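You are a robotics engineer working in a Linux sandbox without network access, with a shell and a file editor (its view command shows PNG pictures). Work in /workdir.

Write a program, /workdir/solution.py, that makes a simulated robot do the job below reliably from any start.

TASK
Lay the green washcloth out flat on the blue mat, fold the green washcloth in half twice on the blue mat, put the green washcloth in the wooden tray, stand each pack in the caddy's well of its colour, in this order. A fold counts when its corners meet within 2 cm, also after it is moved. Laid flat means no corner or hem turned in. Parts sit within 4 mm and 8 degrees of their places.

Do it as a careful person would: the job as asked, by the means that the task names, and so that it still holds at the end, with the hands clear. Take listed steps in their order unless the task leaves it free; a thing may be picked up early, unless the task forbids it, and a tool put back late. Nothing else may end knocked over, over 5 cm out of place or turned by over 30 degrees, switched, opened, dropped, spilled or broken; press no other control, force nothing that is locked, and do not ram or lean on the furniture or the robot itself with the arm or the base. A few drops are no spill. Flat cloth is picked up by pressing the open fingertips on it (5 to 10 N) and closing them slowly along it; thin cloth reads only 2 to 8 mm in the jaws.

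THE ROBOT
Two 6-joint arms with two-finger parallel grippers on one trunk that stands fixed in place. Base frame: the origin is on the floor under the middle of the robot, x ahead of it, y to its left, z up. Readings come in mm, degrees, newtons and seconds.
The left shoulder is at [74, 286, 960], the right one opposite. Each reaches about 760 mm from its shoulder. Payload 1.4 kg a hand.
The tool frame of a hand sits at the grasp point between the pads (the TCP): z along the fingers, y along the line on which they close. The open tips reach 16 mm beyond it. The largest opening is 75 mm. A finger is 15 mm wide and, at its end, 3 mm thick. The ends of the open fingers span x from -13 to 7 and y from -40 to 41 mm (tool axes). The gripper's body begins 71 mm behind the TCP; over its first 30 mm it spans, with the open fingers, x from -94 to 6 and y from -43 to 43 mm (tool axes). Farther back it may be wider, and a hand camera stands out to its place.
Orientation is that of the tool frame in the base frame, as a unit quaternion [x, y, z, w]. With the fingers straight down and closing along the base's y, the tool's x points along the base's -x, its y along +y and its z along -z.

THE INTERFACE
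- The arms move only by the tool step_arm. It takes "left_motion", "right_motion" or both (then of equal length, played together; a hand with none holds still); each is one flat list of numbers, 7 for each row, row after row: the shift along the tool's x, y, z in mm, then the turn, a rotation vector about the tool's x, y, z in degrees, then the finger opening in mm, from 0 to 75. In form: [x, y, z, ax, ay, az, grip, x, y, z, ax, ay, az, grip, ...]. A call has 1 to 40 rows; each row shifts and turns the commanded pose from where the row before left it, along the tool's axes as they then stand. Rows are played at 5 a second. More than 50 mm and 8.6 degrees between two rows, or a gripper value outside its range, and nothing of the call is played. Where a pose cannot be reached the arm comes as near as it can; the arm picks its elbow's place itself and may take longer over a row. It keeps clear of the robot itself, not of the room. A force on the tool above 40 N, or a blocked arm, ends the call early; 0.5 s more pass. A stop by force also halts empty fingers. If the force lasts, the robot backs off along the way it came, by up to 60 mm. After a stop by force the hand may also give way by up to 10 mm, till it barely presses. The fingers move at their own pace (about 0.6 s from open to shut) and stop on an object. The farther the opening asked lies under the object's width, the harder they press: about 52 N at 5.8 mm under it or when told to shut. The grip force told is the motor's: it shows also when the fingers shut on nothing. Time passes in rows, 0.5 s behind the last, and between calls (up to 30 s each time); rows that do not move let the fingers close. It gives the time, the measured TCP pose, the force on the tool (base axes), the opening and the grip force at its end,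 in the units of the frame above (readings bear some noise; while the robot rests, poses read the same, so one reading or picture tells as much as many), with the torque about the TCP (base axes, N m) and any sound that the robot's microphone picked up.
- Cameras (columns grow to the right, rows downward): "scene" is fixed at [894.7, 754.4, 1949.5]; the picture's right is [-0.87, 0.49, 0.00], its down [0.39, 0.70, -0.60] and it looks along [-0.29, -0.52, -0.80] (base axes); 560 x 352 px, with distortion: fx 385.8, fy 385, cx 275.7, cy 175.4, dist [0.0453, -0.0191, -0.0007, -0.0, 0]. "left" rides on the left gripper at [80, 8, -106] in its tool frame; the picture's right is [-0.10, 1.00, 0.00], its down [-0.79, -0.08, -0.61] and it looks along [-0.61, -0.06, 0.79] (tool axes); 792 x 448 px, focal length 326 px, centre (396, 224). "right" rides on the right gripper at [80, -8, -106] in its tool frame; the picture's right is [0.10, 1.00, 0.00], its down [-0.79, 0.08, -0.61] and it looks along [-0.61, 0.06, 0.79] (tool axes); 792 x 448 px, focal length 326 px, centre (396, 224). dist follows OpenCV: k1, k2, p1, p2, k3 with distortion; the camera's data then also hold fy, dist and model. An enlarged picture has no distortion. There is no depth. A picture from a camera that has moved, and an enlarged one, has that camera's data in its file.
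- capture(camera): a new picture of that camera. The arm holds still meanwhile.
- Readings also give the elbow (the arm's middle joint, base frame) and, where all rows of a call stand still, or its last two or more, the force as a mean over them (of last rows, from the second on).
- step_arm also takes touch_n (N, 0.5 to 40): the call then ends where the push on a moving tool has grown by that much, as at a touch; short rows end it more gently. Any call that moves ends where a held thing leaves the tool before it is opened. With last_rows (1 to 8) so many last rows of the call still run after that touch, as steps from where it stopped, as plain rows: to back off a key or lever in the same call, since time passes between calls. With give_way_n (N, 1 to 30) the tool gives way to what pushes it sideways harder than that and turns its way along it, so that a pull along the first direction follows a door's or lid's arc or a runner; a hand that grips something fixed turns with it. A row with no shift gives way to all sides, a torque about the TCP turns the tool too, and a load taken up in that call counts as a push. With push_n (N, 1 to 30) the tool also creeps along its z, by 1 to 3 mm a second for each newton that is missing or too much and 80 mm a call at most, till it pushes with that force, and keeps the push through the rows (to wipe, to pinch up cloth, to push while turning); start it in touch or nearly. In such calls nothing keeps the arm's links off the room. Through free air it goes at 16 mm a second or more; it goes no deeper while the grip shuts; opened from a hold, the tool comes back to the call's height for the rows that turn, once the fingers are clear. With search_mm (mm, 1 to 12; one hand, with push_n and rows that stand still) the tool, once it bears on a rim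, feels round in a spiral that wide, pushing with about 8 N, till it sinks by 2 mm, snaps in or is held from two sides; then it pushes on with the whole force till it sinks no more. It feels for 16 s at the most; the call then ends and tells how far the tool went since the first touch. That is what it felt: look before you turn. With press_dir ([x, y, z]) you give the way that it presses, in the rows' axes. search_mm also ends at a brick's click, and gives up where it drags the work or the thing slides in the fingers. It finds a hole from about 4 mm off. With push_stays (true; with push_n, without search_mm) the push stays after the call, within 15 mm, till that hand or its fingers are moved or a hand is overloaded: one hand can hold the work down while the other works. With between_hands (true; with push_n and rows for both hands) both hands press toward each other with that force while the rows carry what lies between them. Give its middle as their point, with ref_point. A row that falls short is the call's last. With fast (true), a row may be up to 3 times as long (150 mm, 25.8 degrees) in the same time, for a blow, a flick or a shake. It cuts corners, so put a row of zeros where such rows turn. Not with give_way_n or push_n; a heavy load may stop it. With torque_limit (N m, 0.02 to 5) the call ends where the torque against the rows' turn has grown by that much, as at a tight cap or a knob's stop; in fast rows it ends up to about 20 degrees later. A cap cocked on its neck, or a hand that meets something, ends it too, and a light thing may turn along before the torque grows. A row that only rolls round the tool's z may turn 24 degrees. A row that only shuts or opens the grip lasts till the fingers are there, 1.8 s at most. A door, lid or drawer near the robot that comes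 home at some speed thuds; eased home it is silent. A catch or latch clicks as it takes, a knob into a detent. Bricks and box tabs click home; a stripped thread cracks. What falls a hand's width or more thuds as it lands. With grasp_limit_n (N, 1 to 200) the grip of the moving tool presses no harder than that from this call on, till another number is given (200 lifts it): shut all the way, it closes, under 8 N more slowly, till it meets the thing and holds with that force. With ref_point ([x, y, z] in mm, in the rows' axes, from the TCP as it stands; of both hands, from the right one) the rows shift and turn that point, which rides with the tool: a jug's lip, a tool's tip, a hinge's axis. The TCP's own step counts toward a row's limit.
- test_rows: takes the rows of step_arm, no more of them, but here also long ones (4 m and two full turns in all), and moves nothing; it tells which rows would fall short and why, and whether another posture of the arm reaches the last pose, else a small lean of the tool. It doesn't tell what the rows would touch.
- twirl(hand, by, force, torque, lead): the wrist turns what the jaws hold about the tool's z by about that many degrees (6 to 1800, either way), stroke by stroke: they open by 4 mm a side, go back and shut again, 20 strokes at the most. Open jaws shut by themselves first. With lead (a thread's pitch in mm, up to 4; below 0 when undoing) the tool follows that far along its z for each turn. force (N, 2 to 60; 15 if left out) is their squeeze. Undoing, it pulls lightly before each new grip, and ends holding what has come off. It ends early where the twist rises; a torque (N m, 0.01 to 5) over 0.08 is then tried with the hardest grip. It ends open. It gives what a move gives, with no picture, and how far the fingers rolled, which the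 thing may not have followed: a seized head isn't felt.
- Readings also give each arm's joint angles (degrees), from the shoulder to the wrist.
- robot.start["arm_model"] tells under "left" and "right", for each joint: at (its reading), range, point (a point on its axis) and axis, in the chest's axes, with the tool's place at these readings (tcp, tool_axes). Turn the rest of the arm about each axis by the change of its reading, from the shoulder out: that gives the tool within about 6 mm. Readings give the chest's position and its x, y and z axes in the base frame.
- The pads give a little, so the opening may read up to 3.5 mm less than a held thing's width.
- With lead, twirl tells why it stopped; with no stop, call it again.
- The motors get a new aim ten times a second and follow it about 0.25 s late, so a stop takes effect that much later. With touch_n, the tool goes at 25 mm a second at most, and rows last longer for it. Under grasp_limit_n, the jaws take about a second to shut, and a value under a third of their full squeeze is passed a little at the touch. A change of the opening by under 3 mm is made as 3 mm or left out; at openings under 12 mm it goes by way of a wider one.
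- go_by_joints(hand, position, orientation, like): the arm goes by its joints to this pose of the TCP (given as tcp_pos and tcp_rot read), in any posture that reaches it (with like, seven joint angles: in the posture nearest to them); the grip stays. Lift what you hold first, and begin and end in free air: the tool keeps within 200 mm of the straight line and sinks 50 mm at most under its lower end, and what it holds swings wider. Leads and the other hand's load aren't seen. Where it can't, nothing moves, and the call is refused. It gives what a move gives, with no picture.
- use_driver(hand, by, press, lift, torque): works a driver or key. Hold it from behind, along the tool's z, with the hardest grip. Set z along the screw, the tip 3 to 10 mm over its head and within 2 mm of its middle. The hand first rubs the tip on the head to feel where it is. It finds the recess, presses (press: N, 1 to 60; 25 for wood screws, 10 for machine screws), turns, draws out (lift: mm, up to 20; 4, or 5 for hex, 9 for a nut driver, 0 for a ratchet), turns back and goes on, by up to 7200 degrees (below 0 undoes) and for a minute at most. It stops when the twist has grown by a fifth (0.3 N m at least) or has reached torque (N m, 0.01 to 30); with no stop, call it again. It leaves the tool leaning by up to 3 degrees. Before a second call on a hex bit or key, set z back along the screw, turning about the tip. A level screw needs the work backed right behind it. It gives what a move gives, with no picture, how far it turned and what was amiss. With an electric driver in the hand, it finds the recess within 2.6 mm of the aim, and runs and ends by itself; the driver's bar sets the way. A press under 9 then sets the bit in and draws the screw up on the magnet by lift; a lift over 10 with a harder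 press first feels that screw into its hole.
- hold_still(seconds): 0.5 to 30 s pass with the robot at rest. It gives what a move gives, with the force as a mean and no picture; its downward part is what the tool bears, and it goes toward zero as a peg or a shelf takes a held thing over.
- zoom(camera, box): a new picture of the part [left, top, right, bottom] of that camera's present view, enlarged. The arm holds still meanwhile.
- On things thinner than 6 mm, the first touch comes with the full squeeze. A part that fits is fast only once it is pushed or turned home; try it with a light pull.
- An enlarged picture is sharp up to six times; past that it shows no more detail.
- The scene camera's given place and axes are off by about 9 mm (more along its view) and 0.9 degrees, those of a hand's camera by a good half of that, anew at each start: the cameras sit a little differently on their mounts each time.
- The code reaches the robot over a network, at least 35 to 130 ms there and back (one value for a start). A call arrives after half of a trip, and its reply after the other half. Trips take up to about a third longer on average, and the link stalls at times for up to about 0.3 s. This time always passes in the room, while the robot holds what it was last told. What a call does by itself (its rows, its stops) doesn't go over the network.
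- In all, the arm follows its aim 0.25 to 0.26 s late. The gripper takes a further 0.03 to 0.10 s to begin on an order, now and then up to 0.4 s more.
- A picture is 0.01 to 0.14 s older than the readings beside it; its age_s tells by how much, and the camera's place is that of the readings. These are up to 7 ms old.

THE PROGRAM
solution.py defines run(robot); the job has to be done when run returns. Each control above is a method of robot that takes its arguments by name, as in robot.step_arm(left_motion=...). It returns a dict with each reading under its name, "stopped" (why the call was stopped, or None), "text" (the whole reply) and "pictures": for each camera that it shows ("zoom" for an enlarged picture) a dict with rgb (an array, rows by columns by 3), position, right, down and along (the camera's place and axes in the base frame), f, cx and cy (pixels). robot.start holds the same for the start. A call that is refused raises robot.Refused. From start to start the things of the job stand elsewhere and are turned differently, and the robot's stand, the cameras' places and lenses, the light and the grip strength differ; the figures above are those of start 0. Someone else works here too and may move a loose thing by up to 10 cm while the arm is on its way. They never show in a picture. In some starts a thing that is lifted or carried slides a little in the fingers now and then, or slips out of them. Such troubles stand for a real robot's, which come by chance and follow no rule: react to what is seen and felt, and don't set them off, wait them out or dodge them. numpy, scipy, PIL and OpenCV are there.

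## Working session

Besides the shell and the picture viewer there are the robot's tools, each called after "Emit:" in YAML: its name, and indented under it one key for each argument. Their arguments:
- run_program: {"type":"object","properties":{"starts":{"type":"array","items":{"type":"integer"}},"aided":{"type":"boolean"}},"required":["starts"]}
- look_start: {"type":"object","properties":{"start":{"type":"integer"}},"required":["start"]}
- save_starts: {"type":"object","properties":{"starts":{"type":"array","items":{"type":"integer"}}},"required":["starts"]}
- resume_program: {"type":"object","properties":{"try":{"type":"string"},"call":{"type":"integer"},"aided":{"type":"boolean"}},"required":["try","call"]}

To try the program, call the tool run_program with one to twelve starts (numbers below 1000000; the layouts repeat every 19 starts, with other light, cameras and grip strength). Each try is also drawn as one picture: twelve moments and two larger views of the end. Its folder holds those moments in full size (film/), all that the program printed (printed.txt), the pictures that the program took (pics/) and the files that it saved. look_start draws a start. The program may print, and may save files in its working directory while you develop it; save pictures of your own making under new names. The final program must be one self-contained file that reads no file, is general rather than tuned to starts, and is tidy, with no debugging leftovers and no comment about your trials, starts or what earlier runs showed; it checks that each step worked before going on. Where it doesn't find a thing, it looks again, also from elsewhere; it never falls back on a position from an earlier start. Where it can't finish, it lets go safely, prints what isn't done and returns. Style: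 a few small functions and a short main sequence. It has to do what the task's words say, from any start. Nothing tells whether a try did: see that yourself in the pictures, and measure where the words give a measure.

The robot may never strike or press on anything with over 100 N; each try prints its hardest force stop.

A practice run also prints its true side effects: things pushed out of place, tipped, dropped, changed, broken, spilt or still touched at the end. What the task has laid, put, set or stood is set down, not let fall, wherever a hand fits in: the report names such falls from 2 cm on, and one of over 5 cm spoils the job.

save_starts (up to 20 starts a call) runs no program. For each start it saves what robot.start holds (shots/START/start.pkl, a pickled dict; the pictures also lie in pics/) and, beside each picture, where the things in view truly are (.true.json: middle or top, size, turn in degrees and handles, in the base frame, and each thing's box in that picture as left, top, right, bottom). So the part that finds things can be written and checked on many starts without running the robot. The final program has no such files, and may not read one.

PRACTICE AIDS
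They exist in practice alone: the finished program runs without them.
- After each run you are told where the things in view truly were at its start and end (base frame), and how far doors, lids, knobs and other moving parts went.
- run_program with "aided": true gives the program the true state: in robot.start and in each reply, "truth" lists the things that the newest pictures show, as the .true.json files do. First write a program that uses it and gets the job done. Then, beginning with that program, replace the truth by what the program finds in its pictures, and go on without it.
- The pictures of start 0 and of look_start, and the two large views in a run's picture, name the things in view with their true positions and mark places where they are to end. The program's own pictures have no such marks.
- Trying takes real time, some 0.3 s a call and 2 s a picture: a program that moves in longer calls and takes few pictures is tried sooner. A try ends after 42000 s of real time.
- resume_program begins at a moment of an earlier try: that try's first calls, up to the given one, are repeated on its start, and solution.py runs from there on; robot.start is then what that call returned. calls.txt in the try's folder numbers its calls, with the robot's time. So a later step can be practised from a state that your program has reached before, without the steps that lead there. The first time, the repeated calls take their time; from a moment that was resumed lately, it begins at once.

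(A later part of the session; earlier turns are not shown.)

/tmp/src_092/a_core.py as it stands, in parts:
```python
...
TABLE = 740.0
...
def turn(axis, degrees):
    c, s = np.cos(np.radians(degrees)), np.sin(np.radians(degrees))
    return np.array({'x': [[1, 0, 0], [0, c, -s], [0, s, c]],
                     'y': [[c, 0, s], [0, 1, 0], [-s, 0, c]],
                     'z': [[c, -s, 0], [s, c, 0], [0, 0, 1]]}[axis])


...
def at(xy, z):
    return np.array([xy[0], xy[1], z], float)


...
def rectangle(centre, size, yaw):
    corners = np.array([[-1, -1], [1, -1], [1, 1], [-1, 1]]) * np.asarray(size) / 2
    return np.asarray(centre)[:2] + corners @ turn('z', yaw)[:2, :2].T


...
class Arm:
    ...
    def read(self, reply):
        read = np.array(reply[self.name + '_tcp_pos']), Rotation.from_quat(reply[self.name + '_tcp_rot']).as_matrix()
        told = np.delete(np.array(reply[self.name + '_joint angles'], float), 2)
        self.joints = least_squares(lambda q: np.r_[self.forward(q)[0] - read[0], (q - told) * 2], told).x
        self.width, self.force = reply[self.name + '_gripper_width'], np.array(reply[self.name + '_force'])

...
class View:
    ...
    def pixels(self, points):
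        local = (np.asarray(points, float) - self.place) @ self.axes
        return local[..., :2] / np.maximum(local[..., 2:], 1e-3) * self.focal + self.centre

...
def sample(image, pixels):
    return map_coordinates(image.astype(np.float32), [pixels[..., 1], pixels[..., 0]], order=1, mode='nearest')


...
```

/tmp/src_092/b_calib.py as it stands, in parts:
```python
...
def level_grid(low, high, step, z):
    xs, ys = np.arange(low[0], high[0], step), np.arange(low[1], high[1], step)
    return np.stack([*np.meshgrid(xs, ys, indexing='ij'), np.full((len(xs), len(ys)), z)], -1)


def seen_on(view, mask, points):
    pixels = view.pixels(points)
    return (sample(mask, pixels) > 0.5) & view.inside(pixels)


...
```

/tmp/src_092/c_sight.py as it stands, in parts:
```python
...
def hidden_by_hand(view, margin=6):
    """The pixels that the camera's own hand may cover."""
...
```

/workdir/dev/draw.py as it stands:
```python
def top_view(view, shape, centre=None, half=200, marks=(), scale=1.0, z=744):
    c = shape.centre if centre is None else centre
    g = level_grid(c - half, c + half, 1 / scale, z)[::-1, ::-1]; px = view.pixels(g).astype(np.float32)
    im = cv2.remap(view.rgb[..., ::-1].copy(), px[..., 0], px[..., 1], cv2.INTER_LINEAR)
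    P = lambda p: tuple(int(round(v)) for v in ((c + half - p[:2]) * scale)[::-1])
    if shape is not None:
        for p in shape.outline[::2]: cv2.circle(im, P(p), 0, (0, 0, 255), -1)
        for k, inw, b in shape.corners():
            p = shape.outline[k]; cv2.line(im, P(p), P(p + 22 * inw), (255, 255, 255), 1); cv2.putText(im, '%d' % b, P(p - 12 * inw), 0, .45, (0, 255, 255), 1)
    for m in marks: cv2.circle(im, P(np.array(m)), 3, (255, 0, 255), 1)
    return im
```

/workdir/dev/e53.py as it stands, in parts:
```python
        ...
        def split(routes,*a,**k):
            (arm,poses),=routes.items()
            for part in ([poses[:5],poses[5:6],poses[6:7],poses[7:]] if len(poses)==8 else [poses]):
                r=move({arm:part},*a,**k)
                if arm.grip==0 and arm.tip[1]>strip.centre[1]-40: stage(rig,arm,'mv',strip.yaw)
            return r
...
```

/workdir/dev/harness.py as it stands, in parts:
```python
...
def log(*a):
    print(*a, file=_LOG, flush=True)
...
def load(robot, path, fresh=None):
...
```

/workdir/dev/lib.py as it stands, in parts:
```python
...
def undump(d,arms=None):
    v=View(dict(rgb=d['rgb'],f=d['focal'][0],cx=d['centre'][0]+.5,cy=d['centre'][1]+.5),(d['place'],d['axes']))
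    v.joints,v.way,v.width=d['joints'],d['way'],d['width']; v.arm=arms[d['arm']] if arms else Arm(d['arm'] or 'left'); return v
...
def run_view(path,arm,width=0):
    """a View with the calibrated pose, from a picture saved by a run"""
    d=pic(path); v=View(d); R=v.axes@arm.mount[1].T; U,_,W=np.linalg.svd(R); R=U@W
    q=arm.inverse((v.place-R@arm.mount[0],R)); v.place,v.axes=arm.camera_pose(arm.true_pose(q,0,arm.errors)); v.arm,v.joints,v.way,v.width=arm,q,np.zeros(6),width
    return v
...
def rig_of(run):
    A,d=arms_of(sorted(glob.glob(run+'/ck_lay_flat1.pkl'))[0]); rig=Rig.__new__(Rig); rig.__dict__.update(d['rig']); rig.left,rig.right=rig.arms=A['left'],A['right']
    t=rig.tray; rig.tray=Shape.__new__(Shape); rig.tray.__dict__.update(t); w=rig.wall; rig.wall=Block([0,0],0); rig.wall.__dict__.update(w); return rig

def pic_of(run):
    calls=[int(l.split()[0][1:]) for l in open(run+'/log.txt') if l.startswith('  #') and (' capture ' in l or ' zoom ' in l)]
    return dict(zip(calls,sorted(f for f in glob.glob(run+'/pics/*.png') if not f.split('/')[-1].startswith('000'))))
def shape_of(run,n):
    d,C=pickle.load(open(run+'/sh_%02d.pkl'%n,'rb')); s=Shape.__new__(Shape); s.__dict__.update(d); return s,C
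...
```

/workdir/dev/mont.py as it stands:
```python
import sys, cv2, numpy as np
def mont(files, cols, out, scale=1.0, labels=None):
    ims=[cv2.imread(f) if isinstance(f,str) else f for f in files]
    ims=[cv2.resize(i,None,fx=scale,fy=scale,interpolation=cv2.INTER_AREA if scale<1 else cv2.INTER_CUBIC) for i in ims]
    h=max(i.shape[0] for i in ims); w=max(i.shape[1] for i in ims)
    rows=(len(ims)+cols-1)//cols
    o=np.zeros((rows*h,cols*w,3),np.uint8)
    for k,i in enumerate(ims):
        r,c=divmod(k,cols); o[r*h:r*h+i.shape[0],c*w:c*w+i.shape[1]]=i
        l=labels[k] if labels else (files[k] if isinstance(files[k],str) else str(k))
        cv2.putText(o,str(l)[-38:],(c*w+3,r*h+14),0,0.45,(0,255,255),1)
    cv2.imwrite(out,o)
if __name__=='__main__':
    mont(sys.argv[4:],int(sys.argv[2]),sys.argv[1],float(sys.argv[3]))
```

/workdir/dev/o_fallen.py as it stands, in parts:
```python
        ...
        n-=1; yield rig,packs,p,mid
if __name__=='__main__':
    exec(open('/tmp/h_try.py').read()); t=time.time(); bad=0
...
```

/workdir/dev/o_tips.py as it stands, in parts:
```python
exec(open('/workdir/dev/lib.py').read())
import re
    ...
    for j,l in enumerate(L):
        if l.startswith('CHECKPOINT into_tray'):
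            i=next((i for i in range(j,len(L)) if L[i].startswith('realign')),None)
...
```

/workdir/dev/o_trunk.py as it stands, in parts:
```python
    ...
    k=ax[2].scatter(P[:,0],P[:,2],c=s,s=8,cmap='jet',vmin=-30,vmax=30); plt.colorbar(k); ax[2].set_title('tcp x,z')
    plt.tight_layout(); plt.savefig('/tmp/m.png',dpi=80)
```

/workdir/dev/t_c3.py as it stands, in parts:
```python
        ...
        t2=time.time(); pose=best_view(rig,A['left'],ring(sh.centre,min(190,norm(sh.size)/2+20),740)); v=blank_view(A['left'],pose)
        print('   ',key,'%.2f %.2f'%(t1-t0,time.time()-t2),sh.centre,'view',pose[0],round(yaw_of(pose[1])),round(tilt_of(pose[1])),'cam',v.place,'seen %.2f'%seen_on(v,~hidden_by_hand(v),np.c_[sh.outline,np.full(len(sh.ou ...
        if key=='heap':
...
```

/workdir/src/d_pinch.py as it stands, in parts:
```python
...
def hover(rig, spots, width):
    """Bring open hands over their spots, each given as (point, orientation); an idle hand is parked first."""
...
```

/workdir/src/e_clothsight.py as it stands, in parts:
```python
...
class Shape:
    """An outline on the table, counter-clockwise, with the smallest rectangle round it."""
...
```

```bash
cd /workdir && cat > dev/o_crease.py <<'E'
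exec(open('/workdir/dev/lib.py').read())
import re
def samples(*pats):
    d,v=pickle.load(open(glob.glob('runs/108*/hover.pkl')[0],'rb')); s=Shape.__new__(Shape); s.__dict__.update(d); yield '108 dog',31,s,undump(v)
    for run in sorted(r for p in pats for r in glob.glob('runs/'+p)):
        L=open(run+'/log.txt').read().split('\n'); P=pic_of(run); rig=rig_of(run)
        for j,l in enumerate(L):
            if l.startswith('CHECKPOINT into_tray'):
                i=next((i for i in range(j,len(L)) if L[i].startswith('realign')),None)
                if i is None: continue
                see=[x for x in L[:j] if x.startswith('SEE')][-1].split()
                yield run[5:],int(see[-1]),shape_of(run,int(see[1]))[0],run_view(P[int(re.search(r'#(\d+)',L[i-1])[1])],rig.left,75)
def face(view,pad,inset=24):
    axes=turn('z',pad.yaw); half=pad.size/2-inset
    grid=level_grid(-half,half,1.0,0)@axes.T+at(pad.centre,TABLE+25)
    px=view.pixels(grid); g=np.log(view.rgb[...,1]+8.0)
    im=sample(cv2.GaussianBlur(g,(0,0),1.2),px); ok=seen_on(view,~hidden_by_hand(view,8),grid)
    edge=np.hypot(*np.gradient(im))*ok
    return im,edge,ok
if __name__=='__main__':
  ims=[]
  for name,sp,pad,v in samples(*sys.argv[1:]):
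    im,e,ok=face(v,pad); top=np.sort(e.ravel())[::-1]
    print(name.ljust(12),sp,'seen %.2f'%ok.mean(),*['%.3f'%top[k] for k in (0,20,60,150)],'med %.3f'%np.median(e[ok]))
    im,e,ok=face(v,pad,-5); a=cv2.resize(np.clip((im-np.median(im))*250+150,0,255).astype(np.uint8),(190,190))[::-1,::-1].copy(); cv2.rectangle(a,(38,38),(152,152),255,1); cv2.putText(a,'%s %d'%(name.replace('_start',' '),sp),(2,12),0,.45,255,1); ims.append(a)
  ims+=[ims[0]*0]*(-len(ims)%7); cv2.imwrite('/tmp/m.png',np.vstack([np.hstack(ims[i:i+7]) for i in range(0,len(ims),7)]))
E
python3 dev/o_crease.py '076*' '082*' '088*' '092*'
```

```text
108 dog      31 seen 0.98 0.478 0.388 0.311 0.227 med 0.015
076_start12  15 seen 1.00 0.044 0.032 0.028 0.024 med 0.009
076_start14  8 seen 1.00 0.027 0.024 0.021 0.018 med 0.006
076_start16  17 seen 1.00 0.044 0.032 0.029 0.024 med 0.008
076_start18  10 seen 0.99 0.040 0.027 0.022 0.018 med 0.006
076_start3   9 seen 1.00 0.046 0.040 0.036 0.031 med 0.009
076_start4   63 seen 1.00 0.353 0.272 0.216 0.144 med 0.008
076_start7   13 seen 1.00 0.051 0.043 0.037 0.031 med 0.008
076_start9   23 seen 1.00 0.302 0.238 0.074 0.037 med 0.006
082_start12  21 seen 1.00 0.643 0.583 0.509 0.411 med 0.024
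082_start4   9 seen 1.00 0.921 0.765 0.592 0.404 med 0.027
082_start9   12 seen 1.00 0.029 0.025 0.020 0.017 med 0.005
088_start19  18 seen 1.00 0.310 0.223 0.069 0.031 med 0.007
088_start20  13 seen 1.00 0.055 0.047 0.041 0.034 med 0.008
088_start21  10 seen 1.00 0.021 0.019 0.016 0.014 med 0.005
088_start22  15 seen 1.00 0.283 0.183 0.080 0.025 med 0.007
088_start23  17 seen 1.00 0.129 0.086 0.047 0.023 med 0.008
088_start24  22 seen 1.00 0.030 0.026 0.023 0.019 med 0.007
088_start26  9 seen 1.00 0.026 0.022 0.019 0.016 med 0.005
092_start27  31 seen 0.97 0.034 0.027 0.024 0.021 med 0.007
092_start28  10 seen 0.99 0.029 0.025 0.023 0.021 med 0.007
092_start29  14 seen 0.98 0.037 0.031 0.029 0.026 med 0.008
092_start30  27 seen 0.98 0.030 0.025 0.023 0.020 med 0.007
092_start38  12 seen 0.98 0.032 0.025 0.022 0.019 med 0.007
092_start39  15 seen 0.98 0.032 0.028 0.024 0.020 med 0.008
092_start43  7 seen 0.99 0.040 0.032 0.027 0.024 med 0.008
092_start44  26 seen 0.98 0.028 0.024 0.021 0.019 med 0.008
```

View /tmp/m.png

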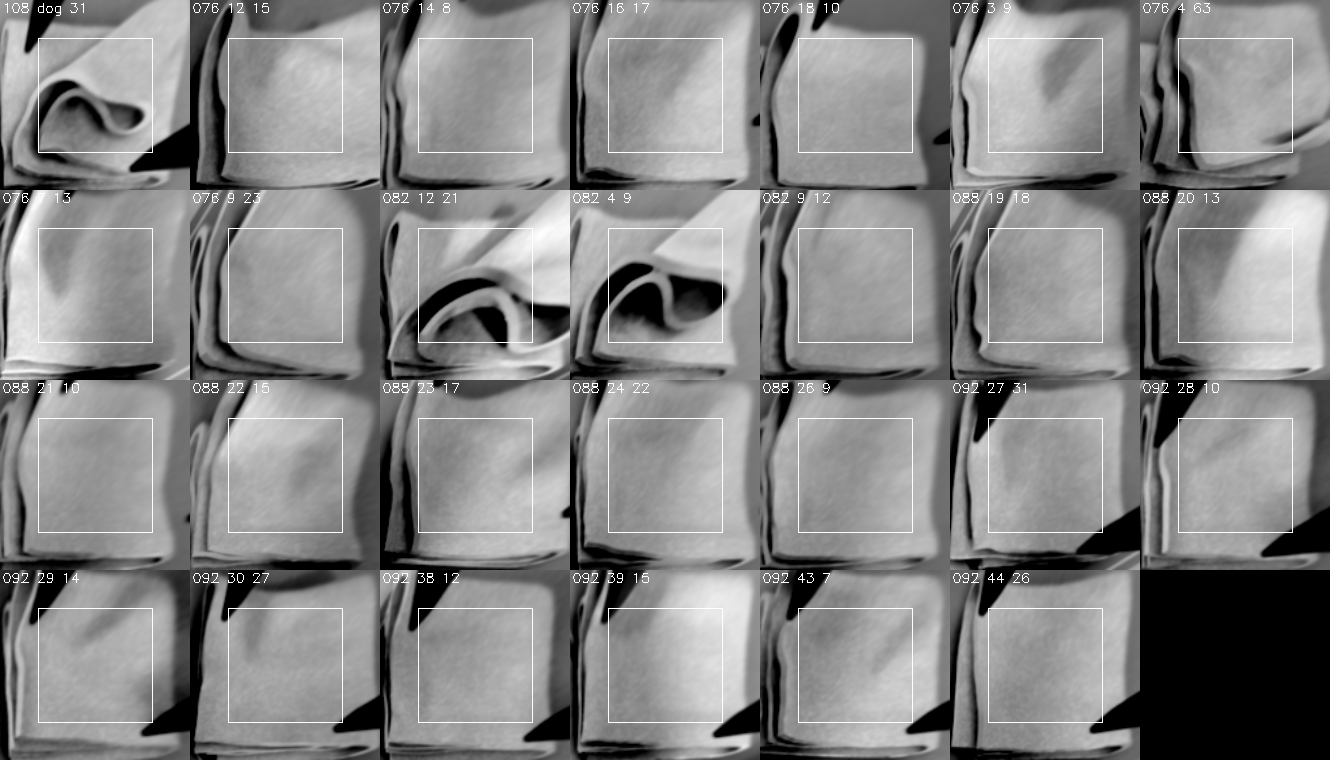

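```bash
cd /workdir && wc -l src/*.py && ls dev | head -100
```

```text
   425 src/a_core.py
   181 src/b_calib.py
    86 src/c_room.py
    93 src/c_sight.py
   144 src/d_pinch.py
   219 src/e_clothsight.py
   447 src/f_cloth.py
   223 src/g_packsight.py
   326 src/h_packs.py
    29 src/i_main.py
  2173 total
base0.py
build.sh
calfit.pkl
calfit.py
calmod.py
cloth_exp.py
colstat.py
diagstat.py
draw.py
e1.py
e10.py
e11.py
e12.py
e13.py
e14.py
e15.py
e16.py
e17.py
e18.py
e19.py
e2.py
e20.py
e21.py
e22.py
e23.py
e24.py
e25.py
e26.py
e27.py
e28.py
e29.py
e3.py
e30.py
e31.py
e32.py
e33.py
e34.py
e35.py
e36.py
e37.py
e38.py
e39.py
e4.py
e40.py
e41.py
e42.py
e43.py
e44.py
e45.py
e46.py
e47.py
e48.py
e49.py
e5.py
e50.py
e51.py
e52.py
e53.py
e54.py
e6.py
e7.py
e8.py
e9.py
endstat.py
exp_common.py
flapstat.py
flatstat.py
foldstat.py
fric.py
harness.py
hemstat.py
kin.py
kin0.py
layouts.pkl
lib.py
m1.png
m2.png
model1.py
model2.py
model_obs.pkl
mont.py
o_crease.py
o_drag.py
o_fallen.py
o_fallen2.py
o_flap.py
o_packs.py
o_tips.py
o_tray.py
o_trunk.py
old_side_view.py
pads.py
pinchstat.py
pressstat.py
queue.json
relstat.py
setview.py
stages.sh
story.py
sum.sh
```

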